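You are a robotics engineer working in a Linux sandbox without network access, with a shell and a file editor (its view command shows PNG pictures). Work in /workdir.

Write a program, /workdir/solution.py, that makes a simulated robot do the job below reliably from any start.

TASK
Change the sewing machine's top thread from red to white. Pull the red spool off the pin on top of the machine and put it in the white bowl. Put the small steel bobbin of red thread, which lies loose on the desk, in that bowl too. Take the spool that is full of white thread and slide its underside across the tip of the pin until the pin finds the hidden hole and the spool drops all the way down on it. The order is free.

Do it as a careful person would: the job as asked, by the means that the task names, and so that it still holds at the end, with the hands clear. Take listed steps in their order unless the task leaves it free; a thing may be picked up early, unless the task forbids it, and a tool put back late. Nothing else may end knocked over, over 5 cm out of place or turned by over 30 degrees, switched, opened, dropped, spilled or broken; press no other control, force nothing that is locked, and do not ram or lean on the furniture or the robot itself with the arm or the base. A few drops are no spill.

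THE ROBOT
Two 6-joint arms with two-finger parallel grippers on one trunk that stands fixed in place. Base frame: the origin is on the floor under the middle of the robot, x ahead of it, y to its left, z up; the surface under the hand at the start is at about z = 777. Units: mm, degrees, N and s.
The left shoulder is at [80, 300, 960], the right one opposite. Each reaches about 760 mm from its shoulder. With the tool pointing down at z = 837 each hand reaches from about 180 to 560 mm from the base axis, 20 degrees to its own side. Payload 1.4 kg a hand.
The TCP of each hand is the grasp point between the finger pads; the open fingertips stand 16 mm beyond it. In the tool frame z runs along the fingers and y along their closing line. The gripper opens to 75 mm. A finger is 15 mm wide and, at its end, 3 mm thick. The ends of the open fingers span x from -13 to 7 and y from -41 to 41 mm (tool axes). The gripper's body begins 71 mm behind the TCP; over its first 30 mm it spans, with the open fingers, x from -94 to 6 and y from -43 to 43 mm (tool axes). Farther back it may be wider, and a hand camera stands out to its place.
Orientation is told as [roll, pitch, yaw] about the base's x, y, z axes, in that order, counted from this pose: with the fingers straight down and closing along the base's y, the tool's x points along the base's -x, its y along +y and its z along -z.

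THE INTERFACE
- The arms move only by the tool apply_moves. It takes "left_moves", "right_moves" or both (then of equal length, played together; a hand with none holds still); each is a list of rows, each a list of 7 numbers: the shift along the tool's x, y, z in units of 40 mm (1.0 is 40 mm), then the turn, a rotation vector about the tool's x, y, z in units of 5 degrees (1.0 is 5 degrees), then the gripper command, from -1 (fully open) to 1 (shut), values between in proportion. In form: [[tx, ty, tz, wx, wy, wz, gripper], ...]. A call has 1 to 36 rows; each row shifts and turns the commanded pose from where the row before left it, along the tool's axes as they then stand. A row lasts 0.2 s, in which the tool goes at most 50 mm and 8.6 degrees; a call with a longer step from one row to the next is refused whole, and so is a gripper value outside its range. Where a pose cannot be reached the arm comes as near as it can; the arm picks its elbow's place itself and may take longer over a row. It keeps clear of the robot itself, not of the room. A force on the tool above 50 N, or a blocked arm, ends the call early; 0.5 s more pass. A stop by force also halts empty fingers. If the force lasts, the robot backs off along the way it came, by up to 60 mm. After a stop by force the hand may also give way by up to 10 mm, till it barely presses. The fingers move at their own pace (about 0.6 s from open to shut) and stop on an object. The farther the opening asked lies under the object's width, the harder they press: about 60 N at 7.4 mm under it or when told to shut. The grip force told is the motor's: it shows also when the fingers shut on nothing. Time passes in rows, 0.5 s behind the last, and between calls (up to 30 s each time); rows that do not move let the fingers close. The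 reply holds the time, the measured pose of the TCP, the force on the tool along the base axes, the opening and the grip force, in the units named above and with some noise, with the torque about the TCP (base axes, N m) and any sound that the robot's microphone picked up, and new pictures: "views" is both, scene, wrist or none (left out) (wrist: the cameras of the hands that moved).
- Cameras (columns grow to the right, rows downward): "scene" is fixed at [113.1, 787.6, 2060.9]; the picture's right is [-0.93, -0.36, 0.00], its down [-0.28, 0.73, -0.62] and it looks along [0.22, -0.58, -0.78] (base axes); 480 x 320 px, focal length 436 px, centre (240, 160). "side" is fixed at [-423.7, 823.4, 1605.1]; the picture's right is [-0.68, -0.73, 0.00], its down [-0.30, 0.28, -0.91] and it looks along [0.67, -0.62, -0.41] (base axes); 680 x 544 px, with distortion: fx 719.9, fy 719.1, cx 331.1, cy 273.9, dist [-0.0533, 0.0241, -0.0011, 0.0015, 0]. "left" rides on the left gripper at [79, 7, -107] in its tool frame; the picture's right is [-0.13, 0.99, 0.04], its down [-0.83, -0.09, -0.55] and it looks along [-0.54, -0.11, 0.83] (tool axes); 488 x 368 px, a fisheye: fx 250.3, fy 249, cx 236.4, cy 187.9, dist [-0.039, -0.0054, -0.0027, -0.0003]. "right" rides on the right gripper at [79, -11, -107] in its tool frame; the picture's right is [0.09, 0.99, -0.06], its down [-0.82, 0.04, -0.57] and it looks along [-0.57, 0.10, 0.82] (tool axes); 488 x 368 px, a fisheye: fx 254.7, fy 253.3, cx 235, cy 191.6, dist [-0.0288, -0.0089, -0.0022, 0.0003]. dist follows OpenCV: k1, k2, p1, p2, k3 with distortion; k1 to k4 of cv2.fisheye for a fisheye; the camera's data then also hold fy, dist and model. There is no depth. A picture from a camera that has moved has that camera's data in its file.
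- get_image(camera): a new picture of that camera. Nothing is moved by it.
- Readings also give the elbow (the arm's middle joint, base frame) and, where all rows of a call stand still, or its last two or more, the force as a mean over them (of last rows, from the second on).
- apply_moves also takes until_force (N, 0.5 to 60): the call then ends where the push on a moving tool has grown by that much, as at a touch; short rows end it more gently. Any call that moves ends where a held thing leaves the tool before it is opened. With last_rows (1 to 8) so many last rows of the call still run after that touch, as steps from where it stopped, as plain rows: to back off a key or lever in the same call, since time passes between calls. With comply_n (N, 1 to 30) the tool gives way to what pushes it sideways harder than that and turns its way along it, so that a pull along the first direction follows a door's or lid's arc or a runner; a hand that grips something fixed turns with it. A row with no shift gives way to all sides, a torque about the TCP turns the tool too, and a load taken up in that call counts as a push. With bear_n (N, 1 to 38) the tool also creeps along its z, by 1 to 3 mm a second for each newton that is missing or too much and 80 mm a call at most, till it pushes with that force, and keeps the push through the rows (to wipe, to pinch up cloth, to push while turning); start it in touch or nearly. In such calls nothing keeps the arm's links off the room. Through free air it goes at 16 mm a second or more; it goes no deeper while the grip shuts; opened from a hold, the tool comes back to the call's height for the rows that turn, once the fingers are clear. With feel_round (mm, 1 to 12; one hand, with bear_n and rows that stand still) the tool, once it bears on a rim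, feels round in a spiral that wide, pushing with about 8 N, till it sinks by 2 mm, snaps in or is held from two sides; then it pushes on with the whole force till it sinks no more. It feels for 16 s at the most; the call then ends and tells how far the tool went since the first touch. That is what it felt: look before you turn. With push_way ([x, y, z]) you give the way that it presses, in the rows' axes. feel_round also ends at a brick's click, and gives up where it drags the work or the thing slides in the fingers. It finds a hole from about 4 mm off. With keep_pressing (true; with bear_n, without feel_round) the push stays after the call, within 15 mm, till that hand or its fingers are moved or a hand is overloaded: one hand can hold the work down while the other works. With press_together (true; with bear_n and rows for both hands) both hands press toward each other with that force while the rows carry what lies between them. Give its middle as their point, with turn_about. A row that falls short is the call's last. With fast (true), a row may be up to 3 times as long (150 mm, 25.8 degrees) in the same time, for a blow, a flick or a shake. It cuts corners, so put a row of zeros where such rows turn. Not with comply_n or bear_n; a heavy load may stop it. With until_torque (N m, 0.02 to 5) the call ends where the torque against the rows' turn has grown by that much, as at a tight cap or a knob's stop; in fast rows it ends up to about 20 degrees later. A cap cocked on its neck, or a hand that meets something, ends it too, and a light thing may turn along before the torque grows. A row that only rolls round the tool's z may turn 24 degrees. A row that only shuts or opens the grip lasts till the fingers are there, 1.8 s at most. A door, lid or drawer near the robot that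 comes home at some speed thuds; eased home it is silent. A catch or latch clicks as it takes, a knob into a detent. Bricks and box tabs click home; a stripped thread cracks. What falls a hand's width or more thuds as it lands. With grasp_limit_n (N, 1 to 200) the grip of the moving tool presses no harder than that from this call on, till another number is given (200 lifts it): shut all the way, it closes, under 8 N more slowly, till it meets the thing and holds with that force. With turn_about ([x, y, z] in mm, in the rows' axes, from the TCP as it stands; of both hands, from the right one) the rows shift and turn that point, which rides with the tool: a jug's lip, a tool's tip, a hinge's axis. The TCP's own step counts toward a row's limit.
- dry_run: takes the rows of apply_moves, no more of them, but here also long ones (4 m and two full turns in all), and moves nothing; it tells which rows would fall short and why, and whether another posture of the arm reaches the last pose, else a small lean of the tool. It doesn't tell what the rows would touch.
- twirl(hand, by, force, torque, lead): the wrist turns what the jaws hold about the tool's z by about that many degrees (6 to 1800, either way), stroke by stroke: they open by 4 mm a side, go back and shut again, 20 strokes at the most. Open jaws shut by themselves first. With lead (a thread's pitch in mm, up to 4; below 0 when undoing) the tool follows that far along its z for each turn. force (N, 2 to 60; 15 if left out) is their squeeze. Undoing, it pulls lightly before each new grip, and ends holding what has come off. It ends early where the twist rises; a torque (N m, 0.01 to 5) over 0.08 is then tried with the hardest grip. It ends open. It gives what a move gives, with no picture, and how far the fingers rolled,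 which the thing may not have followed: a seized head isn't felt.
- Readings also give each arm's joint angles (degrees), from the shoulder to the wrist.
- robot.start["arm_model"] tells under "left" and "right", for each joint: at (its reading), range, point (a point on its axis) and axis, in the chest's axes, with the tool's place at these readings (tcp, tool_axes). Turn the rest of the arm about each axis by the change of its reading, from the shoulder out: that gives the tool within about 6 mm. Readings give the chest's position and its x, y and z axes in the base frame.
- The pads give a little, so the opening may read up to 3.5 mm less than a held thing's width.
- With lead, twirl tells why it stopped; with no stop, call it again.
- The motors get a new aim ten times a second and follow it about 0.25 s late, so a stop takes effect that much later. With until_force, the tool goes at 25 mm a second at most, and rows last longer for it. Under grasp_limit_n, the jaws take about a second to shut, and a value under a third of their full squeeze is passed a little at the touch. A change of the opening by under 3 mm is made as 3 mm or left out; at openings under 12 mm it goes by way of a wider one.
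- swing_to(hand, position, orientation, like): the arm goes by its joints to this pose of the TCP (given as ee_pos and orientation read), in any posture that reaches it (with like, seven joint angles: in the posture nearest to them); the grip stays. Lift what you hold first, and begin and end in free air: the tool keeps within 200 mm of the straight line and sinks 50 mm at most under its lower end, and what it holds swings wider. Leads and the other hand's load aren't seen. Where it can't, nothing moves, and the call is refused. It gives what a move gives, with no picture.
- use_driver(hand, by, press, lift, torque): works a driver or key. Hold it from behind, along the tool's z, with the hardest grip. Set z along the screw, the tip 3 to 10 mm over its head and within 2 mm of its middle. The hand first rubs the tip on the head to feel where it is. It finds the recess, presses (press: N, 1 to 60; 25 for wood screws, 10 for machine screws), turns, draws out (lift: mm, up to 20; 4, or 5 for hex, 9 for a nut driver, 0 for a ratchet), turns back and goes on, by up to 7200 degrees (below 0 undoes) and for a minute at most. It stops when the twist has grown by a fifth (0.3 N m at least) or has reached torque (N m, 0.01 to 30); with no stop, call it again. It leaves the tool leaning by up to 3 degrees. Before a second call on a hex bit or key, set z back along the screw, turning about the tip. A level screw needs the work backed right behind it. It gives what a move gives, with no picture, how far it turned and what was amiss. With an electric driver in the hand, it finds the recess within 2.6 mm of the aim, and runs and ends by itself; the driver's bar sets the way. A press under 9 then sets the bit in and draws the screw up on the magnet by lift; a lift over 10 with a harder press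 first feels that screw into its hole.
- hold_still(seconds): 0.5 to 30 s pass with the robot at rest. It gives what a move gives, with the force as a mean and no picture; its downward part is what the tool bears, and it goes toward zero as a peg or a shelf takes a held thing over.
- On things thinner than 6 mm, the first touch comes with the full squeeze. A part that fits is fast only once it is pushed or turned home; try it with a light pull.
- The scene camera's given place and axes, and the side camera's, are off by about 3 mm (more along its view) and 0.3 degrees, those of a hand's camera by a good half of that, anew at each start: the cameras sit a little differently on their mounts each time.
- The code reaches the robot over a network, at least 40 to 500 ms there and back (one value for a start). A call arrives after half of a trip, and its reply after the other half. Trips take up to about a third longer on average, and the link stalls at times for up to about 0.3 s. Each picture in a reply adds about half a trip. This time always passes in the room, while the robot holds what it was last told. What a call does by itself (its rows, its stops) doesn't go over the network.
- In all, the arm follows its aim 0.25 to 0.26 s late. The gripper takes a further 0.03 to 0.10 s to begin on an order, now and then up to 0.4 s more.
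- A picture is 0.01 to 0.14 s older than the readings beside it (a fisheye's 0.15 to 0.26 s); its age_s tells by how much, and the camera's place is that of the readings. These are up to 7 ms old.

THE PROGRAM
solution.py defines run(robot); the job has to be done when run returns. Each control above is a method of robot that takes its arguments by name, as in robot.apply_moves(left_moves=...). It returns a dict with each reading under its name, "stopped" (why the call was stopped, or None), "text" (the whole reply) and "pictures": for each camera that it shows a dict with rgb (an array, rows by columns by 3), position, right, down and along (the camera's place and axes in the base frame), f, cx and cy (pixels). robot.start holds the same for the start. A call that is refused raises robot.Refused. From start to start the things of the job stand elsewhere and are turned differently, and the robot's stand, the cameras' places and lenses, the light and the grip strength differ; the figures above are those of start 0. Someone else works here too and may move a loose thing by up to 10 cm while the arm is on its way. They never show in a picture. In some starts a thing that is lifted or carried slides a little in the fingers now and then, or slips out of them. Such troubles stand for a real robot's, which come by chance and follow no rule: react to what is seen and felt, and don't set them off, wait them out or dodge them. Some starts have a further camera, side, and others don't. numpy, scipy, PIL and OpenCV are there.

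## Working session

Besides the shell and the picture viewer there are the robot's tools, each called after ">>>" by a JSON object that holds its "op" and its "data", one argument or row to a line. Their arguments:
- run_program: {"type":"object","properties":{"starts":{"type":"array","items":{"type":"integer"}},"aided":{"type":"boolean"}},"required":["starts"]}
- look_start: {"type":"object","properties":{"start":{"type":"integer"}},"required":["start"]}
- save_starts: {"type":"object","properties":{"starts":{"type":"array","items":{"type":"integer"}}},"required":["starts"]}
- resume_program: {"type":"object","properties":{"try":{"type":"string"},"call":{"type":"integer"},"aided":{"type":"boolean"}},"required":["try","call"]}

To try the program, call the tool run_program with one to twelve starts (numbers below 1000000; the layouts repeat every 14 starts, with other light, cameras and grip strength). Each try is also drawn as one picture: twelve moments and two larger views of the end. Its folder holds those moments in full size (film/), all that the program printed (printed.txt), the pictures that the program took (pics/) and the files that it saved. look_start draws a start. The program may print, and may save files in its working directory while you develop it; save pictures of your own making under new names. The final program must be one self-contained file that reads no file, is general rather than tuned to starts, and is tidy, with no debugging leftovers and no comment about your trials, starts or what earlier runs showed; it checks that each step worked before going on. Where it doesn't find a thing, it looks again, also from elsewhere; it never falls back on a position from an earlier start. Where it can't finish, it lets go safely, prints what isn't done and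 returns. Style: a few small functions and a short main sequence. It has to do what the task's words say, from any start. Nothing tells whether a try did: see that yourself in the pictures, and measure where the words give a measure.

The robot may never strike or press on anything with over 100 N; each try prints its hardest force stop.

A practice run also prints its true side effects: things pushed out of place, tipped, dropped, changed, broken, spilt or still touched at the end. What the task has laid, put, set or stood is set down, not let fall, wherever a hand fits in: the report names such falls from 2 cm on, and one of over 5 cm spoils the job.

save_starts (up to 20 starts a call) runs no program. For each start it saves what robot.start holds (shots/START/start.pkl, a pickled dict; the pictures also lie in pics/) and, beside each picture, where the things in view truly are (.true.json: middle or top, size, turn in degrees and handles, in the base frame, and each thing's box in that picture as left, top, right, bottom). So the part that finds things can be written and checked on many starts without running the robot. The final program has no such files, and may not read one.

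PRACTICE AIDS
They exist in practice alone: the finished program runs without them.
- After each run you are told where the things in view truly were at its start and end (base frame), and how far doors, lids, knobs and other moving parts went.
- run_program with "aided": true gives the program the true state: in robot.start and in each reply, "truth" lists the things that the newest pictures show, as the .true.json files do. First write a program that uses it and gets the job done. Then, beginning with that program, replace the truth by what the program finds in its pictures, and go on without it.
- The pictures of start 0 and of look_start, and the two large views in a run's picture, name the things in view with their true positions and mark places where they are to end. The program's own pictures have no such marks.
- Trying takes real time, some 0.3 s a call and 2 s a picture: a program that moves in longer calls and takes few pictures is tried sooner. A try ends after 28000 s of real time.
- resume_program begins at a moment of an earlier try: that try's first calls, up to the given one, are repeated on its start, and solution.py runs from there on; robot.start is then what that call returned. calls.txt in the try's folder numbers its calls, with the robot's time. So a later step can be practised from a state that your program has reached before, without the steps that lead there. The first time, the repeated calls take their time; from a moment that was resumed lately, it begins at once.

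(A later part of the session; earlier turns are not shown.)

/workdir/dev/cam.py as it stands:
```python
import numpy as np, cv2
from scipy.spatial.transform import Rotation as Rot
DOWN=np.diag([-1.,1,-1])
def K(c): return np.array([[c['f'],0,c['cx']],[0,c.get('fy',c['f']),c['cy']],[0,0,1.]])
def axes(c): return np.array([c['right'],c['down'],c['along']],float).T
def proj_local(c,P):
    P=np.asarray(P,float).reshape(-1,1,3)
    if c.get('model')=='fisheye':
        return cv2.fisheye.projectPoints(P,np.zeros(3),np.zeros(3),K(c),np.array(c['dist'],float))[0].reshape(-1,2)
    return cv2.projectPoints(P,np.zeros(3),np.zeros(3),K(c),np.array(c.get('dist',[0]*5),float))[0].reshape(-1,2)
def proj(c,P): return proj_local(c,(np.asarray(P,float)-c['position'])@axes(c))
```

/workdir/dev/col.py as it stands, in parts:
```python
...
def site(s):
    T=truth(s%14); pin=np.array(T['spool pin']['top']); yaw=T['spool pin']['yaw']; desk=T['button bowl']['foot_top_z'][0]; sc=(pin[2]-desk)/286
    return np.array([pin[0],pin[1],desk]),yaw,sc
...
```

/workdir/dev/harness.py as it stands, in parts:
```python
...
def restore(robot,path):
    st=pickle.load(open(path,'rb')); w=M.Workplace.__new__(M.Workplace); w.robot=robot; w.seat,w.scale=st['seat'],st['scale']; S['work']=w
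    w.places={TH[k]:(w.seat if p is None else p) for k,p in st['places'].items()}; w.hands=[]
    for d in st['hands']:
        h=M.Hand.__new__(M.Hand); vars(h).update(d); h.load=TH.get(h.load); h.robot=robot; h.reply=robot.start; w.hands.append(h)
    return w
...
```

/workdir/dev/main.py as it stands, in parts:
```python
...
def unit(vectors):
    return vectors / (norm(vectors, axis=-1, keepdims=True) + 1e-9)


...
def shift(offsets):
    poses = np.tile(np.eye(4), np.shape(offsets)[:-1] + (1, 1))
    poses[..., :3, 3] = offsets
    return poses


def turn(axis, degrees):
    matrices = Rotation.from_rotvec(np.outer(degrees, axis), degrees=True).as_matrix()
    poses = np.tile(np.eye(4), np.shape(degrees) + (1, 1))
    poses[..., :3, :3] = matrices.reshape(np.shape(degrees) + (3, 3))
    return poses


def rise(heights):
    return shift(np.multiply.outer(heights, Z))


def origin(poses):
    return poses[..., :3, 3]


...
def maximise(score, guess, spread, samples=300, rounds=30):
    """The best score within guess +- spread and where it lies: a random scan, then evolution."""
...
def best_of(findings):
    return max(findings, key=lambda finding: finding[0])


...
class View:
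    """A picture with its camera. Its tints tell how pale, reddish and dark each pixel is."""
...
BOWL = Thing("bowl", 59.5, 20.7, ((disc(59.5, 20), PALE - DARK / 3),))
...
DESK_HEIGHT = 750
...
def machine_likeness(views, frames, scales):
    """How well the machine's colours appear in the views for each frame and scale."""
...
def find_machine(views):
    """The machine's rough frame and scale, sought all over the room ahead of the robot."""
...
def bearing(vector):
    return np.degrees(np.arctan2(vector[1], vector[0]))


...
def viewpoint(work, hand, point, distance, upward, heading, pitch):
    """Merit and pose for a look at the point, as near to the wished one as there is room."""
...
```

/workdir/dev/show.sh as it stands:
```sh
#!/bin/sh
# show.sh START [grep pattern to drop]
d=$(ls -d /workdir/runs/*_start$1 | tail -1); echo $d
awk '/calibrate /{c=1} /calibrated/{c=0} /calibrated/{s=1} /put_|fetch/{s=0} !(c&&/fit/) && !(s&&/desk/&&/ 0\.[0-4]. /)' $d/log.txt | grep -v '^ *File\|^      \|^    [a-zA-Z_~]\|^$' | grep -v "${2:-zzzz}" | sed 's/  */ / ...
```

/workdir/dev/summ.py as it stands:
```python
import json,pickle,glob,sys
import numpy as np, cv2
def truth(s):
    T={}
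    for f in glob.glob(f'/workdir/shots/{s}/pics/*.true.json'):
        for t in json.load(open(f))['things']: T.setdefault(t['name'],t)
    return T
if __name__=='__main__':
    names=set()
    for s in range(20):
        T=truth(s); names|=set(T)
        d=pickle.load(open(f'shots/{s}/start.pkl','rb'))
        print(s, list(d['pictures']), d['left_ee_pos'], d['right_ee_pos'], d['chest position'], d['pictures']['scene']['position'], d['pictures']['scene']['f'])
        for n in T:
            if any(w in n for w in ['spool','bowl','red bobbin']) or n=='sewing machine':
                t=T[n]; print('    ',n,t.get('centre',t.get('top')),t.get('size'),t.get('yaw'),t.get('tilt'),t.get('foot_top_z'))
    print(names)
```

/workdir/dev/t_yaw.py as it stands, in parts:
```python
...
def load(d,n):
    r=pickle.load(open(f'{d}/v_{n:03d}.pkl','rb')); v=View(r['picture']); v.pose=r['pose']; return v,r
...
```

>>> {"op": "run_program", "data": {
  "starts": [5,6,8,9,10,11],
  "aided": true
}}

```text
start 5: the program ran to its end; ended at 292 s after 146 calls; force stops 0; side effects: none; picture: runs/021_start5/film.png
truly, at the start (base frame, mm): red thread spool middle [561.0, -21.0, 987.0], turned -2.0 degrees; button bowl middle [396.0, -207.0, 715.0], turned -105.0 degrees; red bobbin middle [357.0, -55.0, 701.0], turned -166.0 degrees; white thread spool middle [381.0, 259.0, 719.0], turned -131.0 degrees; spool pin top [561.0, -21.0, 963.0], turned -2.0 degrees; reverse button middle [503.0, 222.0, 893.0], slid to -0.0 (shut 0.0, open 3.0); start button middle [503.0, 222.0, 855.0], slid to -0.0 (shut 0.0, open 3.0); bobbin cover middle [495.0, 220.0, 764.0], slid to 0.0 (shut 0.0, open 30.0); needle bar middle [561.0, 217.0, 826.0], slid to 0.1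 (shut 0.0, open 26.0); soft tape measure middle [309.0, 324.0, 696.0], its own corners [[298.0, -380.0, 696.0], [335.0, 1028.0, 696.0], [320.0, 1028.0, 696.0], [283.0, -380.0, 696.0]], 100% lying open; presser foot middle [573.0, 218.0, 795.0], slid to 7.5 (shut 0.0, open 8.0); blue test strip middle [443.0, 444.0, 696.0], its own corners [[370.0, 396.0, 696.0], [519.0, 406.0, 696.0], [516.0, 490.0, 696.0], [366.0, 480.0, 696.0]], 100% lying open; hand wheel middle [549.0, -104.0, 910.0], turned to 0.0 degrees (shut 0.0, open 360.0); sewing machine middle [554.0, 92.0, 853.0], turned -92.0 degrees; stitch pattern dial middle [479.0, -25.0, 895.0], turned to -35.0 degrees (shut -35.0, open 35.0); sewing machine power switch middle [518.0, -90.0, 724.0], slid to 0.0 (shut 0.0, open 9.0)
truly, at the end (base frame, mm): red thread spool middle [396.0, -214.0, 714.0], turned 94.0 degrees; button bowl middle [396.0, -207.0, 715.0], turned -105.0 degrees; red bobbin middle [411.0, -192.0, 708.0], turned 170.0 degrees; white thread spool middle [560.0, -20.0, 987.0], turned -145.0 degrees; spool pin top [561.0, -21.0, 963.0], turned -2.0 degrees; reverse button middle [503.0, 222.0, 893.0], slid to -0.0 (shut 0.0, open 3.0); start button middle [503.0, 222.0, 855.0], slid to -0.0 (shut 0.0, open 3.0); hand wheel middle [549.0, -104.0, 910.0], turned to -0.0 degrees (shut 0.0, open 360.0); needle bar middle [561.0, 217.0, 826.0], slid to 0.1 (shut 0.0, open 26.0); bobbin cover middle [495.0, 220.0, 764.0], slid to 0.0 (shut 0.0, open 30.0); stitch pattern dial middle [479.0, -25.0, 895.0], turned to -35.0 degrees (shut -35.0, open 35.0); presser foot middle [573.0, 218.0, 795.0], slid to 7.5 (shut 0.0, open 8.0); soft tape measure middle [309.0, 324.0, 696.0], its own corners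 [[298.0, -380.0, 696.0], [335.0, 1028.0, 696.0], [320.0, 1028.0, 696.0], [283.0, -380.0, 696.0]], 100% lying open
truly, parts that move: reverse button slides from 0 (shut) to 3 (open) mm: -0 at the start, -0 to -0 on the way, -0 at the end; start button slides from 0 (shut) to 3 (open) mm: -0 at the start, -0 to -0 on the way, -0 at the end; bobbin cover slides from 0 (shut) to 30 (open) mm: 0 at the start, 0 to 0 on the way, 0 at the end; needle bar slides from 0 (shut) to 26 (open) mm: 0.1 at the start, 0.1 to 0.1 on the way, 0.1 at the end; presser foot slides from 0 (shut) to 8 (open) mm: 7.5 at the start, 7.5 to 7.5 on the way, 7.5 at the end; hand wheel turns from 0 (shut) to 360 (open) degrees: 0 at the start, 0 to 0 on the way, -0 at the end; stitch pattern dial turns from -35 (shut) to 35 (open) degrees: -35 at the start, -35 to -35 on the way, -35 at the end; sewing machine power switch slides from 0 (shut) to 9 (open) mm: 0 at the start, 0 to 0 on the way, 0 at the end

start 6: the program ran to its end; ended at 303 s after 172 calls; force stops 0; side effects: none; picture: runs/021_start6/film.png
truly, at the start (base frame, mm): red thread spool middle [610.0, -522.0, 1129.0], turned -46.0 degrees; button bowl middle [316.0, -663.0, 820.0], turned -52.0 degrees; red bobbin middle [453.0, -457.0, 804.0], turned 88.0 degrees; white thread spool middle [535.0, -276.0, 825.0], turned -42.0 degrees; spool pin top [610.0, -522.0, 1102.0], turned -46.0 degrees; speed slider middle [550.0, -429.0, 846.0], slid to 0.0 (shut 0.0, open 43.0); stitch length dial middle [540.0, -460.0, 942.0], turned to -20.0 degrees (shut -60.0, open 60.0); stitch pattern dial middle [540.0, -460.0, 1025.0], turned to -35.0 degrees (shut -35.0, open 35.0); sewing machine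 power switch middle [519.0, -544.0, 830.0], slid to 0.0 (shut 0.0, open 11.0); sewing machine middle [695.0, -426.0, 977.0], turned -136.0 degrees; hand wheel middle [534.0, -580.0, 1042.0], turned to 0.0 degrees (shut 0.0, open 360.0); bobbin cover middle [750.0, -274.0, 876.0], slid to 0.0 (shut 0.0, open 34.0); start button middle [757.0, -280.0, 980.0], slid to -0.0 (shut 0.0, open 3.0); presser foot lever middle [756.0, -397.0, 983.0], turned to 38.0 degrees (shut 0.0, open 38.0); reverse button middle [757.0, -280.0, 1022.0], slid to -0.0 (shut 0.0, open 3.0); soft tape measure middle [683.0, -42.0, 799.0], its own corners [[109.0, -601.0, 799.0], [1268.0, 505.0, 799.0], [1256.0, 518.0, 799.0], [98.0, -589.0, 799.0]], 100% lying open
truly, at the end (base frame, mm): red thread spool middle [315.0, -656.0, 826.0], turned -115.0 degrees; button bowl middle [316.0, -663.0, 820.0], turned -52.0 degrees; red bobbin middle [328.0, -683.0, 812.0], turned 65.0 degrees; white thread spool middle [610.0, -522.0, 1129.0], turned -19.0 degrees; spool pin top [610.0, -522.0, 1102.0], turned -46.0 degrees; stitch pattern dial middle [540.0, -460.0, 1025.0], turned to -35.0 degrees (shut -35.0, open 35.0); stitch length dial middle [540.0, -460.0, 942.0], turned to -20.0 degrees (shut -60.0, open 60.0); hand wheel middle [534.0, -580.0, 1042.0], turned to -0.0 degrees (shut 0.0, open 360.0); speed slider middle [550.0, -429.0, 846.0], slid to 0.0 (shut 0.0, open 43.0); sewing machine middle [695.0, -426.0, 977.0], turned -136.0 degrees; sewing machine power switch middle [519.0, -544.0, 830.0], slid to 0.0 (shut 0.0, open 11.0); reverse button middle [757.0, -280.0, 1022.0], slid to -0.0 (shut 0.0, open 3.0); presser foot lever middle [756.0, -397.0, 983.0], turned to 38.0 degrees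 (shut 0.0, open 38.0); start button middle [757.0, -280.0, 980.0], slid to -0.0 (shut 0.0, open 3.0)
truly, parts that move: speed slider slides from 0 (shut) to 43 (open) mm: 0 at the start, 0 to 0 on the way, 0 at the end; stitch length dial turns from -60 (shut) to 60 (open) degrees: -20 at the start, -20 to -20 on the way, -20 at the end; stitch pattern dial turns from -35 (shut) to 35 (open) degrees: -35 at the start, -35 to -35 on the way, -35 at the end; sewing machine power switch slides from 0 (shut) to 11 (open) mm: 0 at the start, 0 to 0 on the way, 0 at the end; hand wheel turns from 0 (shut) to 360 (open) degrees: 0 at the start, 0 to 0 on the way, -0 at the end; bobbin cover slides from 0 (shut) to 34 (open) mm: 0 at the start, 0 to 0 on the way, 0 at the end; start button slides from 0 (shut) to 3 (open) mm: -0 at the start, -0 to -0 on the way, -0 at the end; presser foot lever turns from 0 (shut) to 38 (open) degrees: 38 at the start, 38 to 38 on the way, 38 at the end

start 8: the program ran to its end; ended at 340 s after 161 calls; force stops 0; side effects: none; picture: runs/021_start8/film.png
truly, at the start (base frame, mm): red thread spool middle [568.0, 15.0, 1022.0], turned -2.0 degrees; button bowl middle [423.0, -224.0, 744.0], turned 62.0 degrees; red bobbin middle [359.0, 157.0, 730.0], turned 86.0 degrees; white thread spool middle [430.0, 315.0, 748.0], turned -9.0 degrees; spool pin top [568.0, 15.0, 998.0], turned -2.0 degrees; start button middle [513.0, 264.0, 887.0], slid to -0.0 (shut 0.0, open 3.0); reverse button middle [513.0, 264.0, 926.0], slid to -0.0 (shut 0.0, open 3.0); bobbin cover middle [505.0, 263.0, 794.0], slid to 0.0 (shut 0.0, open 31.0); needle bar middle [573.0, 259.0, 857.0], slid to 0.1 (shut 0.0, open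 27.0); soft tape measure middle [316.0, 371.0, 725.0], its own corners [[294.0, -348.0, 725.0], [353.0, 1090.0, 725.0], [338.0, 1090.0, 725.0], [279.0, -347.0, 725.0]], 100% lying open; presser foot middle [585.0, 259.0, 826.0], slid to 7.7 (shut 0.0, open 8.0); sewing machine middle [564.0, 131.0, 885.0], turned -92.0 degrees; blue test strip middle [455.0, 492.0, 725.0], its own corners [[379.0, 444.0, 725.0], [532.0, 452.0, 725.0], [530.0, 537.0, 725.0], [377.0, 530.0, 725.0]], 100% lying open; hand wheel middle [555.0, -69.0, 943.0], turned to 0.0 degrees (shut 0.0, open 360.0); speed slider middle [472.0, 38.0, 768.0], slid to 0.0 (shut 0.0, open 38.0); stitch length dial middle [485.0, 12.0, 854.0], turned to -20.0 degrees (shut -60.0, open 60.0)
truly, at the end (base frame, mm): red thread spool middle [428.0, -215.0, 743.0], turned -123.0 degrees; button bowl middle [423.0, -224.0, 744.0], turned 62.0 degrees; red bobbin middle [432.0, -244.0, 737.0], turned 38.0 degrees; white thread spool middle [570.0, 15.0, 1022.0], turned -43.0 degrees; spool pin top [568.0, 15.0, 998.0], turned -2.0 degrees; reverse button middle [513.0, 264.0, 926.0], slid to -0.0 (shut 0.0, open 3.0); start button middle [513.0, 264.0, 887.0], slid to -0.0 (shut 0.0, open 3.0); needle bar middle [573.0, 259.0, 857.0], slid to 0.1 (shut 0.0, open 27.0); bobbin cover middle [505.0, 263.0, 794.0], slid to 0.0 (shut 0.0, open 31.0); presser foot middle [585.0, 259.0, 826.0], slid to 7.7 (shut 0.0, open 8.0); hand wheel middle [555.0, -69.0, 943.0], turned to 0.0 degrees (shut 0.0, open 360.0); sewing machine middle [564.0, 131.0, 885.0], turned -92.0 degrees; stitch pattern dial middle [485.0, 12.0, 928.0], turned to -35.0 degrees (shut -35.0, open 35.0); soft tape measure middle [316.0, 371.0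, 725.0], its own corners [[294.0, -348.0, 725.0], [353.0, 1090.0, 725.0], [338.0, 1090.0, 725.0], [279.0, -347.0, 725.0]], 100% lying open; blue test strip middle [455.0, 492.0, 725.0], its own corners [[379.0, 444.0, 725.0], [532.0, 452.0, 725.0], [530.0, 537.0, 725.0], [377.0, 530.0, 725.0]], 100% lying open
truly, parts that move: start button slides from 0 (shut) to 3 (open) mm: -0 at the start, -0 to -0 on the way, -0 at the end; reverse button slides from 0 (shut) to 3 (open) mm: -0 at the start, -0 to -0 on the way, -0 at the end; bobbin cover slides from 0 (shut) to 31 (open) mm: 0 at the start, 0 to 0 on the way, 0 at the end; needle bar slides from 0 (shut) to 27 (open) mm: 0.1 at the start, 0.1 to 0.1 on the way, 0.1 at the end; presser foot slides from 0 (shut) to 8 (open) mm: 7.7 at the start, 7.7 to 7.7 on the way, 7.7 at the end; hand wheel turns from 0 (shut) to 360 (open) degrees: 0 at the start, 0 to 0 on the way, 0 at the end; speed slider slides from 0 (shut) to 38 (open) mm: 0 at the start, 0 to 0 on the way, 0 at the end; stitch length dial turns from -60 (shut) to 60 (open) degrees: -20 at the start, -20 to -20 on the way, -20 at the end

start 9: the program ran to its end; ended at 362 s after 203 calls; force stops 0; side effects: none; picture: runs/021_start9/film.png
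truly, at the start (base frame, mm): red thread spool middle [744.0, 297.0, 1112.0], turned 39.0 degrees; button bowl middle [795.0, 59.0, 810.0], turned 82.0 degrees; red bobbin middle [617.0, 88.0, 794.0], turned -86.0 degrees; white thread spool middle [527.0, 296.0, 814.0], turned 40.0 degrees; spool pin top [744.0, 297.0, 1086.0], turned 39.0 degrees; soft tape measure middle [281.0, 403.0, 789.0], its own corners [[785.0, -196.0, 789.0], [-210.0, 1012.0, 789.0], [-223.0, 1001.0, 789.0], [772.0, -206.0, 789.0]], 100% lying open; bobbin cover middle [512.0, 451.0, 864.0], slid to 0.0 (shut 0.0, open 33.0); start button middle [518.0, 459.0, 966.0], slid to -0.0 (shut 0.0, open 3.0); reverse button middle [518.0, 459.0, 1007.0], slid to -0.0 (shut 0.0, open 3.0); speed slider middle [648.0, 246.0, 835.0], slid to 0.0 (shut 0.0, open 42.0); needle bar middle [570.0, 498.0, 933.0], slid to 0.1 (shut 0.0, open 29.0); presser foot middle [580.0, 507.0, 898.0], slid to 8.3 (shut 0.0, open 8.0); sewing machine middle [656.0, 387.0, 963.0], turned -51.0 degrees; presser foot lever middle [632.0, 449.0, 969.0], turned to 38.0 degrees (shut 0.0, open 38.0); stitch length dial middle [678.0, 234.0, 929.0], turned to -20.0 degrees (shut -60.0, open 60.0); stitch pattern dial middle [678.0, 234.0, 1009.0], turned to -35.0 degrees (shut -35.0, open 35.0)
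truly, at the end (base frame, mm): red thread spool middle [793.0, 47.0, 812.0], turned 173.0 degrees; button bowl middle [796.0, 59.0, 810.0], turned 83.0 degrees; red bobbin middle [799.0, 83.0, 801.0], turned 135.0 degrees; white thread spool middle [744.0, 296.0, 1112.0], turned 85.0 degrees; spool pin top [744.0, 297.0, 1086.0], turned 39.0 degrees; reverse button middle [518.0, 459.0, 1007.0], slid to -0.0 (shut 0.0, open 3.0); start button middle [518.0, 459.0, 966.0], slid to -0.0 (shut 0.0, open 3.0); bobbin cover middle [512.0, 451.0, 864.0], slid to 0.0 (shut 0.0, open 33.0); stitch pattern dial middle [678.0, 234.0, 1009.0], turned to -35.0 degrees (shut -35.0, open 35.0); sewing machine middle [656.0, 387.0, 963.0], turned -51.0 degrees; soft tape measure middle [281.0, 403.0, 789.0], its own corners [[785.0, -196.0, 789.0], [-210.0, 1012.0, 789.0], [-223.0, 1001.0, 789.0], [772.0, -206.0, 789.0]], 100% lying open; stitch length dial middle [678.0, 234.0, 929.0], turned to -20.0 degrees (shut -60.0, open 60.0); speed slider middle [648.0, 246.0, 835.0], slid to 0.0 (shut 0.0, open 42.0); blue test strip middle [306.0, 601.0, 789.0], its own corners [[279.0, 508.0, 789.0], [398.0, 625.0, 789.0], [333.0, 692.0, 789.0], [215.0, 575.0, 789.0]], 100% lying open
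truly, parts that move: bobbin cover slides from 0 (shut) to 33 (open) mm: 0 at the start, 0 to 0 on the way, 0 at the end; start button slides from 0 (shut) to 3 (open) mm: -0 at the start, -0 to -0 on the way, -0 at the end; reverse button slides from 0 (shut) to 3 (open) mm: -0 at the start, -0 to -0 on the way, -0 at the end; speed slider slides from 0 (shut) to 42 (open) mm: 0 at the start, 0 to 0 on the way, 0 at the end; needle bar slides from 0 (shut) to 29 (open) mm: 0.1 at the start, 0.1 to 0.1 on the way, 0.1 at the end; presser foot slides from 0 (shut) to 8 (open) mm: 8.3 at the start, 8.3 to 8.3 on the way, 8.3 at the end; presser foot lever turns from 0 (shut) to 38 (open) degrees: 38 at the start, 38 to 38 on the way, 38 at the end; stitch length dial turns from -60 (shut) to 60 (open) degrees: -20 at the start, -20 to -20 on the way, -20 at the end
Trouble with the bobbin: the bowl is no longer there
Trouble with the bobbin: the bobbin is no longer there
Not done: the bobbin is not seen in the bowl.

start 10: the program ran to its end; ended at 361 s after 161 calls; force stops 0; side effects: none; picture: runs/021_start10/film.png
truly, at the start (base frame, mm): red thread spool middle [545.0, 16.0, 980.0], turned -5.0 degrees; button bowl middle [436.0, -128.0, 710.0], turned -15.0 degrees; red bobbin middle [386.0, -5.0, 696.0], turned -155.0 degrees; white thread spool middle [346.0, 265.0, 714.0], turned -156.0 degrees; spool pin top [545.0, 16.0, 956.0], turned -5.0 degrees; reverse button middle [500.0, 260.0, 886.0], slid to -0.0 (shut 0.0, open 3.0); start button middle [500.0, 260.0, 849.0], slid to -0.0 (shut 0.0, open 3.0); bobbin cover middle [492.0, 259.0, 758.0], slid to 0.0 (shut 0.0, open 30.0); presser foot middle [570.0, 252.0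, 789.0], slid to 7.5 (shut 0.0, open 7.0); soft tape measure middle [314.0, 371.0, 691.0], its own corners [[265.0, -326.0, 691.0], [377.0, 1068.0, 691.0], [362.0, 1069.0, 691.0], [250.0, -325.0, 691.0]], 100% lying open; sewing machine middle [545.0, 128.0, 847.0], turned -95.0 degrees; hand wheel middle [529.0, -66.0, 903.0], turned to 0.0 degrees (shut 0.0, open 360.0); blue test strip middle [453.0, 483.0, 691.0], its own corners [[378.0, 440.0, 691.0], [527.0, 441.0, 691.0], [527.0, 525.0, 691.0], [378.0, 523.0, 691.0]], 100% lying open; stitch pattern dial middle [464.0, 16.0, 888.0], turned to -35.0 degrees (shut -35.0, open 35.0); stitch length dial middle [464.0, 16.0, 816.0], turned to -20.0 degrees (shut -60.0, open 60.0); speed slider middle [452.0, 42.0, 733.0], slid to 0.0 (shut 0.0, open 37.0)
truly, at the end (base frame, mm): red thread spool middle [427.0, -133.0, 720.0], turned -22.0 degrees; button bowl middle [436.0, -128.0, 710.0], turned -15.0 degrees; red bobbin middle [453.0, -121.0, 702.0], turned -171.0 degrees; white thread spool middle [544.0, 16.0, 980.0], turned -175.0 degrees; spool pin top [545.0, 16.0, 956.0], turned -5.0 degrees; reverse button middle [500.0, 260.0, 886.0], slid to -0.0 (shut 0.0, open 3.0); start button middle [500.0, 260.0, 849.0], slid to -0.0 (shut 0.0, open 3.0); needle bar middle [558.0, 252.0, 820.0], slid to 0.1 (shut 0.0, open 26.0); hand wheel middle [529.0, -66.0, 903.0], turned to -0.0 degrees (shut 0.0, open 360.0); bobbin cover middle [492.0, 259.0, 758.0], slid to 0.0 (shut 0.0, open 30.0); presser foot middle [570.0, 252.0, 789.0], slid to 7.5 (shut 0.0, open 7.0); stitch pattern dial middle [464.0, 16.0, 888.0], turned to -35.0 degrees (shut -35.0, open 35.0); sewing machine middle [545.0, 128.0, 847.0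], turned -95.0 degrees
truly, parts that move: reverse button slides from 0 (shut) to 3 (open) mm: -0 at the start, -0 to -0 on the way, -0 at the end; start button slides from 0 (shut) to 3 (open) mm: -0 at the start, -0 to -0 on the way, -0 at the end; bobbin cover slides from 0 (shut) to 30 (open) mm: 0 at the start, 0 to 0 on the way, 0 at the end; presser foot slides from 0 (shut) to 7 (open) mm: 7.5 at the start, 7.5 to 7.5 on the way, 7.5 at the end; hand wheel turns from 0 (shut) to 360 (open) degrees: 0 at the start, 0 to 0 on the way, -0 at the end; stitch pattern dial turns from -35 (shut) to 35 (open) degrees: -35 at the start, -35 to -35 on the way, -35 at the end; stitch length dial turns from -60 (shut) to 60 (open) degrees: -20 at the start, -20 to -20 on the way, -20 at the end; speed slider slides from 0 (shut) to 37 (open) mm: 0 at the start, 0 to 0 on the way, 0 at the end

start 11: the program ran to its end; ended at 338 s after 184 calls; force stops 0; side effects: none; picture: runs/021_start11/film.png
truly, at the start (base frame, mm): red thread spool middle [532.0, -82.0, 998.0], turned -7.0 degrees; button bowl middle [411.0, -281.0, 724.0], turned 153.0 degrees; red bobbin middle [412.0, -155.0, 710.0], turned -161.0 degrees; white thread spool middle [411.0, 167.0, 728.0], turned 103.0 degrees; spool pin top [532.0, -82.0, 974.0], turned -7.0 degrees; reverse button middle [497.0, 168.0, 903.0], slid to -0.0 (shut 0.0, open 3.0); hand wheel middle [513.0, -164.0, 920.0], turned to 0.0 degrees (shut 0.0, open 360.0); bobbin cover middle [488.0, 167.0, 773.0], slid to 0.0 (shut 0.0, open 30.0); soft tape measure middle [311.0, 288.0, 705.0], its own corners [[234.0, -418.0, 705.0], [403.0, 992.0, 705.0], [388.0, 994.0, 705.0], [219.0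, -416.0, 705.0]], 100% lying open; blue test strip middle [457.0, 396.0, 705.0], its own corners [[379.0, 355.0, 705.0], [530.0, 351.0, 705.0], [534.0, 435.0, 705.0], [383.0, 439.0, 705.0]], 100% lying open; needle bar middle [555.0, 158.0, 836.0], slid to 0.1 (shut 0.0, open 27.0); stitch pattern dial middle [450.0, -78.0, 905.0], turned to -35.0 degrees (shut -35.0, open 35.0); sewing machine power switch middle [482.0, -147.0, 733.0], slid to 0.0 (shut 0.0, open 9.0); presser foot middle [567.0, 157.0, 804.0], slid to 7.6 (shut 0.0, open 8.0); stitch length dial middle [450.0, -78.0, 832.0], turned to -20.0 degrees (shut -60.0, open 60.0); sewing machine cord middle [623.0, -310.0, 735.0]
truly, at the end (base frame, mm): red thread spool middle [423.0, -284.0, 734.0], turned -89.0 degrees; button bowl middle [411.0, -281.0, 724.0], turned 153.0 degrees; red bobbin middle [432.0, -283.0, 716.0], turned -174.0 degrees; white thread spool middle [531.0, -82.0, 998.0], turned 81.0 degrees; spool pin top [532.0, -82.0, 974.0], turned -7.0 degrees; hand wheel middle [513.0, -164.0, 920.0], turned to -0.0 degrees (shut 0.0, open 360.0); reverse button middle [497.0, 168.0, 903.0], slid to -0.0 (shut 0.0, open 3.0); start button middle [497.0, 168.0, 865.0], slid to -0.0 (shut 0.0, open 3.0); stitch pattern dial middle [450.0, -78.0, 905.0], turned to -35.0 degrees (shut -35.0, open 35.0); needle bar middle [555.0, 158.0, 836.0], slid to 0.1 (shut 0.0, open 27.0); stitch length dial middle [450.0, -78.0, 832.0], turned to -20.0 degrees (shut -60.0, open 60.0); bobbin cover middle [488.0, 167.0, 773.0], slid to 0.0 (shut 0.0, open 30.0); presser foot middle [567.0, 157.0, 804.0], slid to 7.6 (shut 0.0, open 8.0); blue test strip middle [457.0, 396.0, 705.0], its own corners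 [[379.0, 355.0, 705.0], [530.0, 351.0, 705.0], [534.0, 435.0, 705.0], [383.0, 439.0, 705.0]], 100% lying open; soft tape measure middle [311.0, 288.0, 705.0], its own corners [[234.0, -418.0, 705.0], [403.0, 992.0, 705.0], [388.0, 994.0, 705.0], [219.0, -416.0, 705.0]], 100% lying open
truly, parts that move: reverse button slides from 0 (shut) to 3 (open) mm: -0 at the start, -0 to -0 on the way, -0 at the end; hand wheel turns from 0 (shut) to 360 (open) degrees: 0 at the start, 0 to 0 on the way, -0 at the end; bobbin cover slides from 0 (shut) to 30 (open) mm: 0 at the start, 0 to 0 on the way, 0 at the end; needle bar slides from 0 (shut) to 27 (open) mm: 0.1 at the start, 0.1 to 0.1 on the way, 0.1 at the end; stitch pattern dial turns from -35 (shut) to 35 (open) degrees: -35 at the start, -35 to -35 on the way, -35 at the end; sewing machine power switch slides from 0 (shut) to 9 (open) mm: 0 at the start, 0 to 0 on the way, 0 at the end; presser foot slides from 0 (shut) to 8 (open) mm: 7.6 at the start, 7.6 to 7.6 on the way, 7.6 at the end; stitch length dial turns from -60 (shut) to 60 (open) degrees: -20 at the start, -20 to -20 on the way, -20 at the end
```

```bash
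cd /workdir && mkdir -p keep && cp dev/main.py keep/main_021.py; for s in 5 6 8 9 10 11; do echo == $s; grep -h "machine\|calibrated\|slide from\|slid \|TROUBLE\|!!\|cpu" runs/021_start$s/log.txt | sed 's/  */ /g' | cut -c1-230; grep "fit .* white" runs/021_start$s/log.txt | tail -1| sed 's/  */ /g'; done
```

```text
== 5
 8 machine [557.1 -17.8 977.2] tilt 0 hd -3 scale 0.921 true [561.0, -21.0, 987.0] -2.0
 58 calibrated right [-0.3 0.8 1.5] spool [563.4 -19.6 987.7] scale 0.927
 88 calibrated left [-0.9 1.1 -1.3] spool [563.9 -28.3 987.7] scale 0.927
 261 slide from [-11.4 -0.2 4.2] true centre [-7.5 -1.3 70. ] 8 posture [-32.7 400.8 266.2 127.4 0. -0.4]
 272 slid True -6,2,-19 -5,-4,-18 -5,-1,-18 [-0.6 0.1 0.8]
 292 end cpu 68
 285 fit v36 white spool 0.39 off [-2.3 5.3 -0.3] turn -1.0 dist 182
== 6
 8 machine [ 612.3 -513.3 1117.8] tilt 0 hd -45 scale 1.053 true [610.0, -522.0, 1129.0] -46.0
 56 calibrated right [-0.1 1.5 2.1] spool [ 607.9 -524.4 1131.3] scale 1.063
 267 slide from [-5.2 -0.3 5.6] true centre [-7.3 0.2 85. ] 4 posture [-14.3 352.7 335.9 104.6 30.2 8.2]
 285 slid True -1,0,1 -1,0,1 -1,0,1 -1,0,1 -1,0,1 -1,0,0 1,0,0 4,0,-12 4,1,-25 3,-5,-25 4,0,-26 [ 4.3 -2.4 4.1]
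 303 end cpu 63
 298 fit v35 white spool 0.41 off [-0.7 1.2 0.7] turn -0.5 dist 158
== 8
 8 machine [ 578.7 11.1 1016.3] tilt 0 hd -3 scale 0.958 true [568.0, 15.0, 1022.0] -2.0
 59 calibrated left [ 5.9 1.2 -1.5] spool [ 545.9 13.2 1029.7] scale 0.963
 92 calibrated right [-0.8 0.3 1.6] spool [ 574. 16.3 1023.8] scale 0.963
 304 slide from [-10.3 -0.3 7.1] true centre [-10.3 -0.2 77. ] 4 posture [-30.2 362.1 311.1 125.7 2. 1.5]
 320 slid True -3,0,-6 -3,0,-6 -3,0,-6 0,3,-22 0,-5,-22 -1,0,-24 [ 0.9 -0.5 -1. ]
 340 end cpu 72
 333 fit v40 white spool 0.33 off [1.6 3.3 0.4] turn -0.8 dist 191
== 9
 8 machine [ 737. 303.2 1091.7] tilt 0 hd 38 scale 1.029 true [744.0, 297.0, 1112.0] 39.0
 48 calibrated left [-2.1 2. 0.7] spool [ 758. 288. 1113.6] scale 1.049
 104 TROUBLE put_in_bowl the bowl is no longer there
 148 TROUBLE put_in_bowl the bobbin is no longer there
 332 slide from [-5.7 -0.1 12.4] true centre [-6. -0.7 90. ] 8 posture [ -6.3 429.3 254.1 86.6 -23.3 -0.7]
 343 slid True -2,2,-23 -2,-5,-23 -2,-1,-23 [7.3 0. 1. ]
 362 end cpu 90
 358 fit v52 white spool 0.34 off [-0.8 -1.6 -1. ] turn 1.3 dist 254
== 10
 8 machine [552.1 5.7 961.1] tilt 0 hd 0 scale 0.906 true [545.0, 16.0, 980.0] -5.0
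 67 calibrated left [ 1.4 1.2 -1.5] spool [539.2 11.6 981.2] scale 0.919
 104 calibrated right [ 1.9 -3. -1.6] spool [536.9 21.7 980.5] scale 0.919
 315 slide from [-12.7 0.4 10.6] true centre [-10.8 0.3 78. ] 6 posture [-32. 379. 284.9 134. -5.1 -5.6]
 337 slid True -10,0,1 -10,0,1 -10,0,1 -10,0,1 -9,0,1 -8,0,1 -5,0,-8 -3,1,-21 -3,-5,-20 -3,0,-22 [ 4.2 -3.5 1.4]
 361 end cpu 70
 354 fit v39 white spool 0.40 off [-0.8 -0.3 0.4] turn -0.6 dist 177
== 11
 8 machine [528.8 -86. 994. ] tilt 0 hd -9 scale 0.937 true [532.0, -82.0, 998.0] -7.0
 59 calibrated right [-0.5 0.3 1.3] spool [535.6 -82. 997.1] scale 0.936
 91 calibrated left [ 0.4 -1.1 0.4] spool [ 536.8 -78. 1000.8] scale 0.936
 275 slide from [-5. 0.4 6.9] true centre [ 2.2 0. 76. ] 4 posture [ 25.5 328.4 279.5 126.7 3.7 3.2]
 291 slid False 4,2,2 4,2,2 5,2,2 7,2,-7 9,12,-17 8,-8,-18 8,0,-18 [-1.6 -1.9 -1. ]
 307 slide from [-11.2 -0.2 6.9] true centre [-5.8 1.7 72. ] 5 posture [ 25.5 323.6 277. 127.4 3.3 3.2]
 318 slid True -6,3,-15 -6,-3,-17 -6,1,-17 [ 0.2 -1.2 0.4]
 338 end cpu 69
 333 fit v48 white spool 0.30 off [ 0.1 -3. -2.7] turn -0.3 dist 172
```

```bash
cd /workdir && cat > dev/slides.py <<'EOF'
"""slides.py glob...: per slide: pin depth fits (vs seat), start, landing and hole, all relative to the seat."""
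import sys,glob,re
import numpy as np
num=lambda s:[float(x) for x in re.findall(r'-?\d+\.?\d*',s)]
for g in sys.argv[1:]:
  for d in sorted(glob.glob('/workdir/runs/'+g)):
    pins=[]
    for l in open(d+'/log.txt'):
        if 'STATE' in l: pins=[]
        if ' white spool' in l and 'fit' in l: w=l.split('white spool')[1].split('dist')[0]
        if ' pin ' in l and 'fit' in l: pins.append([num(l.split('pin')[1])[i] for i in (0,2,3)])
        if 'slide from' in l: s=num(l.split('from')[1]); 
        if 'slid ' in l:
            P=np.array(pins); t=[num(x) for x in l.split() if x.count(',')==2]; hole=next((p for p in t if p[2]<-6),[np.nan])[0]; y=P[-1,1]
            print(d[-11:],l.split()[2][0],f'n{len(t):2d} mark {P[:,0].min():.2f} pin y',np.round(P[:,1]).astype(int),'z %.0f'%P[-1,2],f'| start {s[0]+y:.0f} land {t[0][0]+y:.0f} hole {hole+y:.0f} | wig {t[-3][1]-t[-2][1]:.0f} | hold',re.sub(' +',' ',w))
EOF
python3 dev/slides.py '020*' '021*'
```

```text
/020_start4 T n 9 mark 0.53 pin y [3 3 3] z 2 | start -7 land -1 hole 3 | wig 8 | hold  0.46 off [2.3 0.3 1.9] turn -2.6 
/020_start7 T n 3 mark 0.55 pin y [-1 -4 -4 -4 -4] z 3 | start -10 land 1 hole 1 | wig 7 | hold  0.42 off [ 7.1 -1.2 -1.6] turn 4.0 
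021_start10 T n10 mark 0.51 pin y [-3  1  0  0  0] z 0 | start -12 land -10 hole -5 | wig 6 | hold  0.41 off [ 0.2 0.1 -0.4] turn 0.5 
021_start11 F n 7 mark 0.52 pin y [6 6 4 3 3 2] z 2 | start -3 land 6 hole 9 | wig 20 | hold  0.49 off [ 1.2 0.4 -0.1] turn -0.1 
021_start11 T n 3 mark 0.57 pin y [3 0 2 1 1 1 1 1 1] z -3 | start -10 land -5 hole -5 | wig 6 | hold  0.47 off [ 0.2 -0.6 -0.2] turn -0.3 
/021_start5 T n 3 mark 0.55 pin y [0 2 1] z -2 | start -10 land -5 hole -5 | wig 6 | hold  0.44 off [-0.9 0.3 0.5] turn 6.8 
/021_start6 T n11 mark 0.53 pin y [ 3  1 -1 -1] z 2 | start -6 land -2 hole 3 | wig 6 | hold  0.46 off [ 2.9 -0.2 2.1] turn -4.3 
/021_start8 T n 6 mark 0.44 pin y [-2  0  1] z 2 | start -10 land -2 hole 1 | wig 8 | hold  0.40 off [-0.7 0.9 -0.5] turn 0.5 
/021_start9 T n 3 mark 0.56 pin y [ 1 -1 -2 -2] z 2 | start -8 land -4 hole -4 | wig 7 | hold  0.45 off [ 1.6 -0.4 1.2] turn -0.9 
```

```bash
cd /workdir && cat > dev/t_m3.py <<'EOF'
"""t_m3.py glob...: find_machine on subsets of the recorded views."""
import sys,pickle,time,glob,re; sys.path.insert(0,'/workdir/dev')
from main import *
from col import site
from multiprocessing import Pool
np.set_printoptions(precision=0,suppress=True,linewidth=200)
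kind=lambda p:{320:'scene',544:'side',368:'wrist'}.get(p['rgb'].shape[0],'wrist' if p.get('model')=='fisheye' else 'side')
def one(f):
    s=int(f.split('start')[1].split('/')[0]); P=pickle.load(open(f,'rb')); o,yaw,sc=site(s%14); T=shift(o)@turn(Z,yaw); out=f.split('/')[3]
    for use in (('scene',),('scene','wrist'),('wrist',)):
        F,k=find_machine([View(p) for p in P if kind(p) in use]); e=origin(F@rise(311*k))-origin(T@rise(311*sc))
        out+=f"  {'+'.join(use)} {norm(e):4.0f}mm {bearing(F[:3,0])-yaw:4.0f}deg"
    return out
print(*Pool(2).map(one,[f for g in sys.argv[1:] for f in sorted(glob.glob(f'/workdir/runs/{g}/machine.pkl'))]),sep='\n')
EOF
python3 dev/t_m3.py '021*'; sh dev/show.sh 9 'grip?\|grip \|fit ' 130 | sed -n 16,48p
```

```text
021_start10  scene  321mm   50deg  scene+wrist   25mm    9deg  wrist   47mm    2deg
021_start11  scene   12mm   -3deg  scene+wrist   11mm   -5deg  wrist   18mm   -6deg
021_start5  scene   23mm    3deg  scene+wrist   11mm   -0deg  wrist   13mm   -0deg
021_start6  scene   25mm    1deg  scene+wrist   17mm    1deg  wrist   30mm    7deg
021_start8  scene   25mm   -2deg  scene+wrist   23mm   -1deg  wrist  318mm   49deg
021_start9  scene   25mm   -3deg  scene+wrist   23mm   -5deg  wrist   27mm    6deg
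 85 desk v13 bobbin 0.76 [604.1 91.6 772.5] tilt 0 hd 5 off [-1.7 0.9] dz 0.9
 89 move l [597.4 94.7 783.1] tilt 35 hd -25 err [0.8 0.3 1.6] F [-8.5 3.7 2.1] gap 52.0
 96 move l [597.4 94.7 845.1] tilt 35 hd -25 err [0.2 1. 1.5] F [13.1 -5.7 -0.2] gap 19.8
 96 goal 0.02 [732.6 83. 833. ] tilt 68 hd -19
 96 goal 0.02 [732.6 83. 833. ] tilt 68 hd -19
 102 move l [731.1 83.5 895.6] tilt 71 hd -19 err [-0.5 0.2 1.1] F [-7.1 3. 0.2] gap 19.8
 102 desk v15 bowl 0.65 [777.4 65.2 793. ] tilt 0 hd 14 off [ 1. -2.9] dz 5.9
 102 goal 0.03 [733.6 80.2 833.7] tilt 68 hd -19
 104 move l [732.4 80.6 865.1] tilt 70 hd -19 err [-0. 0.1 -4. ] F [-16.6 5. 2.1] gap 19.8
 104 desk v16 bowl 0.46 [863.4 4.1 795.2] tilt 0 hd -14 off [ 86. -61.2] dz 8.0
 104 TROUBLE put_in_bowl the bowl is no longer there
 104 recover
 115 desk v17 bowl 0.65 [776.8 61.5 791.9] tilt 0 hd 13 off [-13. 116.] dz 4.8
 115 desk v18 bowl 0.44 [773.4 67.5 793.6] tilt 0 hd 15 off [119. -51.7] dz 6.5
 115 desk v19 bowl 0.30 [595.9 283.1 790.2] tilt 0 hd -7 off [76.9 -9.8] dz 3.0
 115 desk v20 bowl 0.31 [544. 494.2 872.1] tilt 0 hd 15 off [160.4 27.6] dz 84.9
 115 put_in_bowl bobbin
 115 fetch bobbin
 115 goal 0.02 [733.1 76.7 832.6] tilt 68 hd -19
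 115 goal 0.02 [733.1 76.7 832.6] tilt 68 hd -19
 124 move l [731.3 77.3 895.3] tilt 72 hd -19 err [-0.3 0.2 -0.2] F [-15.6 4.5 0.5] gap 19.8
 124 desk v21 bowl 0.64 [772.3 63.5 794. ] tilt 0 hd -15 off [-4.5 2. ] dz 6.8
 124 goal 0.03 [728.6 78.7 834.6] tilt 68 hd -19
 126 move l [727.9 78.9 865.9] tilt 69 hd -19 err [-1.5 0.3 -1.7] F [-9.5 2.4 0.8] gap 19.8
 126 desk v22 bowl 0.48 [791.3 64.3 788.9] tilt 0 hd -1 off [19. 0.8] dz 1.8
 126 goal 0.00 [738.9 81.9 835.3] tilt 73 hd -19
 131 move l [738.2 82.2 897.5] tilt 74 hd -19 err [ 1. -0. 1.8] F [ 8.4 -3.9 -1.5] gap 19.8
 131 desk v23 bowl 0.57 [783.3 66.1 790.4] tilt 0 hd 15 off [-8. 1.8] dz 3.2
 131 goal 0.02 [731.5 83.6 837.3] tilt 68 hd -19
 134 move l [730.6 83.9 868.7] tilt 70 hd -19 err [-0.5 -0.2 3.1] F [0.1 0.4 1.4] gap 19.8
 134 desk v24 bowl 0.55 [787.3 65.2 788.9] tilt 0 hd -13 off [ 4. -0.8] dz 1.8
 134 goal 0.01 [735.5 82.7 835.9] tilt 68 hd -19
 136 move l [735.5 82.7 835.9] tilt 68 hd -19 err [-0.3 -0. 1.6] F [-4.7 0.8 1.7] gap 19.8
```

```bash
cd /workdir && ls shots/*/pics/*side.png | wc -l; sh dev/show.sh 9 'grip?\|grip \|fit ' 130 | sed -n 49,57p; python3 - <<'EOF'
import pickle,cv2,numpy as np
ims=[]
for n in (25,26,30):
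    d=pickle.load(open(f'/workdir/runs/021_start9/v_{n:03d}.pkl','rb')); ims.append(d['picture']['rgb'][...,::-1])
cv2.imwrite('/workdir/dev/s.png',np.hstack(ims))
EOF
```

```text
100
 136 let_go
 142 move l [732. 83.1 895.5] tilt 71 hd -18 err [-0.5 -0.4 -3.8] F [13.7 -5.2 -1.8] gap 35.8
 148 desk v25 bowl 0.82 [776.3 67.7 791.9] tilt 0 hd -13 off [-11. 2.5] dz 4.8
 148 desk v25 bobbin 0.46 [778.4 64.2 776. ] tilt 0 hd 4 off [ 2.1 -3.5] dz 4.5
 148 TROUBLE put_in_bowl the bobbin is no longer there
 148 recover
 160 desk v26 bobbin 0.41 [861.5 -46.3 768.2] tilt 90 hd 105 off [71.8 8.2] dz -8.0
 160 desk v27 bobbin 0.39 [830.1 115.5 771.2] tilt 90 hd 109 off [175.7 -3.7] dz -4.9
 160 desk v28 bobbin 0.40 [560.5 290.3 783.7] tilt 90 hd 142 off [41.5 -2.6] dz 7.5
```

View /workdir/dev/s.png

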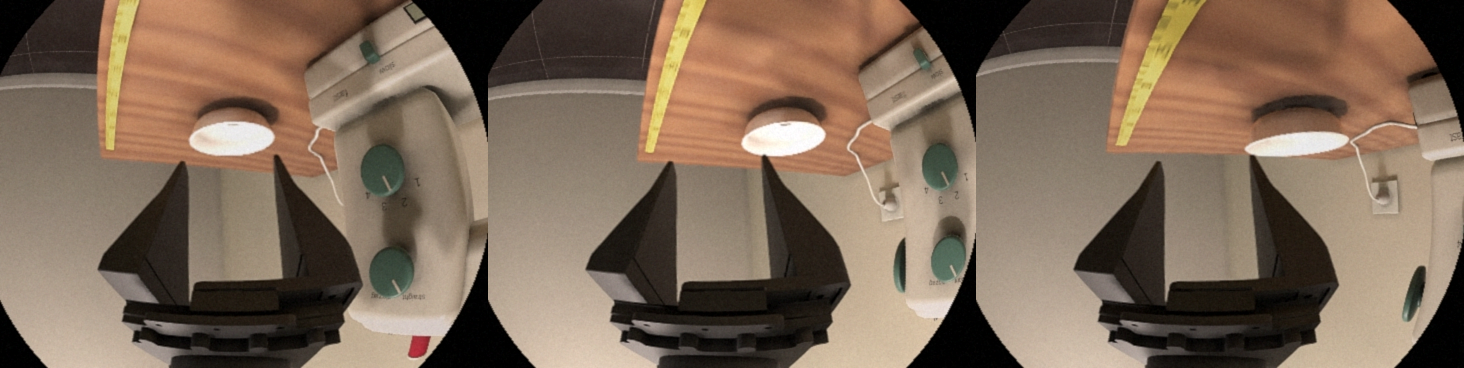

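```bash
cd /workdir && cat > dev/t_vp.py <<'EOF'
import sys,pickle,glob; sys.path.insert(0,'/workdir/dev')
from main import *
import harness
class R: start=None
for s in (9,6,10):
    w=harness.restore(R,sorted(glob.glob(f'/workdir/runs/021_start{s}/state_*.pkl'))[0]); b=origin(w.places[BOWL])
    for wish in [(170,.25,0,0),(170,.55,0,0),(200,.55,0,0),(220,.65,0,0),(200,.55,0,-10)]:
        m,p,h=best_of((*viewpoint(w,h,b,*wish),h) for h in w.hands); d=origin(p@h.mount)-b
        print(s,wish,f'{m:.3f} dist {norm(d):.0f} elev {np.degrees(np.arcsin(unit(d)[2])):.0f}')
EOF
python3 dev/t_vp.py
cat > dev/t_m4.py <<'EOF'
import sys,pickle,time,glob,re; sys.path.insert(0,'/workdir/dev')
from main import *
from col import site
kind=lambda p:{320:'scene',544:'side',368:'wrist'}[p['rgb'].shape[0]]
for f in sorted(glob.glob('/workdir/runs/021*/machine.pkl')):
    s=int(f.split('start')[1].split('/')[0]); P=pickle.load(open(f,'rb')); o,yaw,sc=site(s%14); T=shift(o)@turn(Z,yaw); out=f.split('/')[3]
    mid=origin(T@shift(120*sc*Y))
    def unpack(steps):
        x, y, yaw, scale = steps.T
        return shift(np.c_[x, y, DESK_HEIGHT * scale]) @ turn(Z, yaw) @ shift(np.outer(scale, -120 * Y)), scale
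    for use in (('scene',),('scene','wrist'),('scene','side'),('scene','side','wrist')):
        V=[View(p) for p in P if kind(p) in use]
        F,k=unpack(maximise(lambda x:machine_likeness(V,*unpack(x)),[mid[0]+10,mid[1]-10,yaw+3,sc],[30,30,10,.04])[1][None]); e=origin(F[0]@rise(311*k[0]))-origin(T@rise(311*sc))
        out+=f"  {'+'.join(use)} {norm(e):3.0f}mm {bearing(F[0,:3,0])-yaw:3.0f}deg"
    print(out)
EOF
python3 dev/t_m4.py
```

```text
9 (170, 0.25, 0, 0) 0.044 dist 385 elev 25
9 (170, 0.55, 0, 0) 0.000 dist 119 elev 60
9 (200, 0.55, 0, 0) 0.000 dist 140 elev 60
9 (220, 0.65, 0, 0) 0.000 dist 154 elev 56
9 (200, 0.55, 0, -10) 0.000 dist 140 elev 50
6 (170, 0.25, 0, 0) 0.491 dist 194 elev 60
6 (170, 0.55, 0, 0) 0.688 dist 176 elev 67
6 (200, 0.55, 0, 0) 0.688 dist 207 elev 67
6 (220, 0.65, 0, 0) 0.601 dist 228 elev 63
6 (200, 0.55, 0, -10) 0.553 dist 188 elev 69
10 (170, 0.25, 0, 0) 0.315 dist 214 elev 42
10 (170, 0.55, 0, 0) 0.459 dist 176 elev 41
10 (200, 0.55, 0, 0) 0.524 dist 207 elev 49
10 (220, 0.65, 0, 0) 0.524 dist 228 elev 53
10 (200, 0.55, 0, -10) 0.457 dist 207 elev 48
021_start10  scene  13mm   2deg  scene+wrist  18mm   9deg  scene+side  11mm  -1deg  scene+side+wrist  22mm   5deg
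021_start11  scene   9mm  -2deg  scene+wrist  11mm  -5deg  scene+side   4mm  -1deg  scene+side+wrist   6mm  -2deg
021_start5  scene  23mm   3deg  scene+wrist  11mm  -0deg  scene+side   2mm   1deg  scene+side+wrist  10mm  -1deg
021_start6  scene  25mm   1deg  scene+wrist  17mm   1deg  scene+side   4mm  -3deg  scene+side+wrist  14mm   1deg
021_start8  scene  24mm  -2deg  scene+wrist  23mm  -1deg  scene+side  13mm  -1deg  scene+side+wrist  13mm  -1deg
021_start9  scene  26mm  -3deg  scene+wrist  23mm  -5deg  scene+side   9mm  -1deg  scene+side+wrist  22mm  -1deg
```

```bash
cd /workdir && sed -i 's/for wish in .*/for wish in [(230,.35,0,0),(230,.45,0,0),(260,.45,0,0),(260,.55,0,0),(230,.25,0,-12)]:/' dev/t_vp.py && python3 dev/t_vp.py; grep -h -A3 "let_go" runs/021_start*/log.txt | grep "desk" | grep -v " bowl" | sed 's/  */ /g' | cut -c1-120
```

```text
9 (230, 0.35, 0, 0) 0.078 dist 429 elev 31
9 (230, 0.45, 0, 0) 0.043 dist 521 elev 36
9 (260, 0.45, 0, 0) 0.058 dist 534 elev 36
9 (260, 0.55, 0, 0) 0.000 dist 182 elev 60
9 (230, 0.25, 0, -12) 0.000 dist 161 elev 62
6 (230, 0.35, 0, 0) 0.688 dist 238 elev 58
6 (230, 0.45, 0, 0) 0.689 dist 238 elev 63
6 (260, 0.45, 0, 0) 0.667 dist 269 elev 63
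6 (260, 0.55, 0, 0) 0.602 dist 269 elev 59
6 (230, 0.25, 0, -12) 0.601 dist 238 elev 56
10 (230, 0.35, 0, 0) 0.596 dist 238 elev 47
10 (230, 0.45, 0, 0) 0.598 dist 238 elev 49
10 (260, 0.45, 0, 0) 0.597 dist 269 elev 49
10 (260, 0.55, 0, 0) 0.596 dist 269 elev 57
10 (230, 0.25, 0, -12) 0.521 dist 238 elev 46
```

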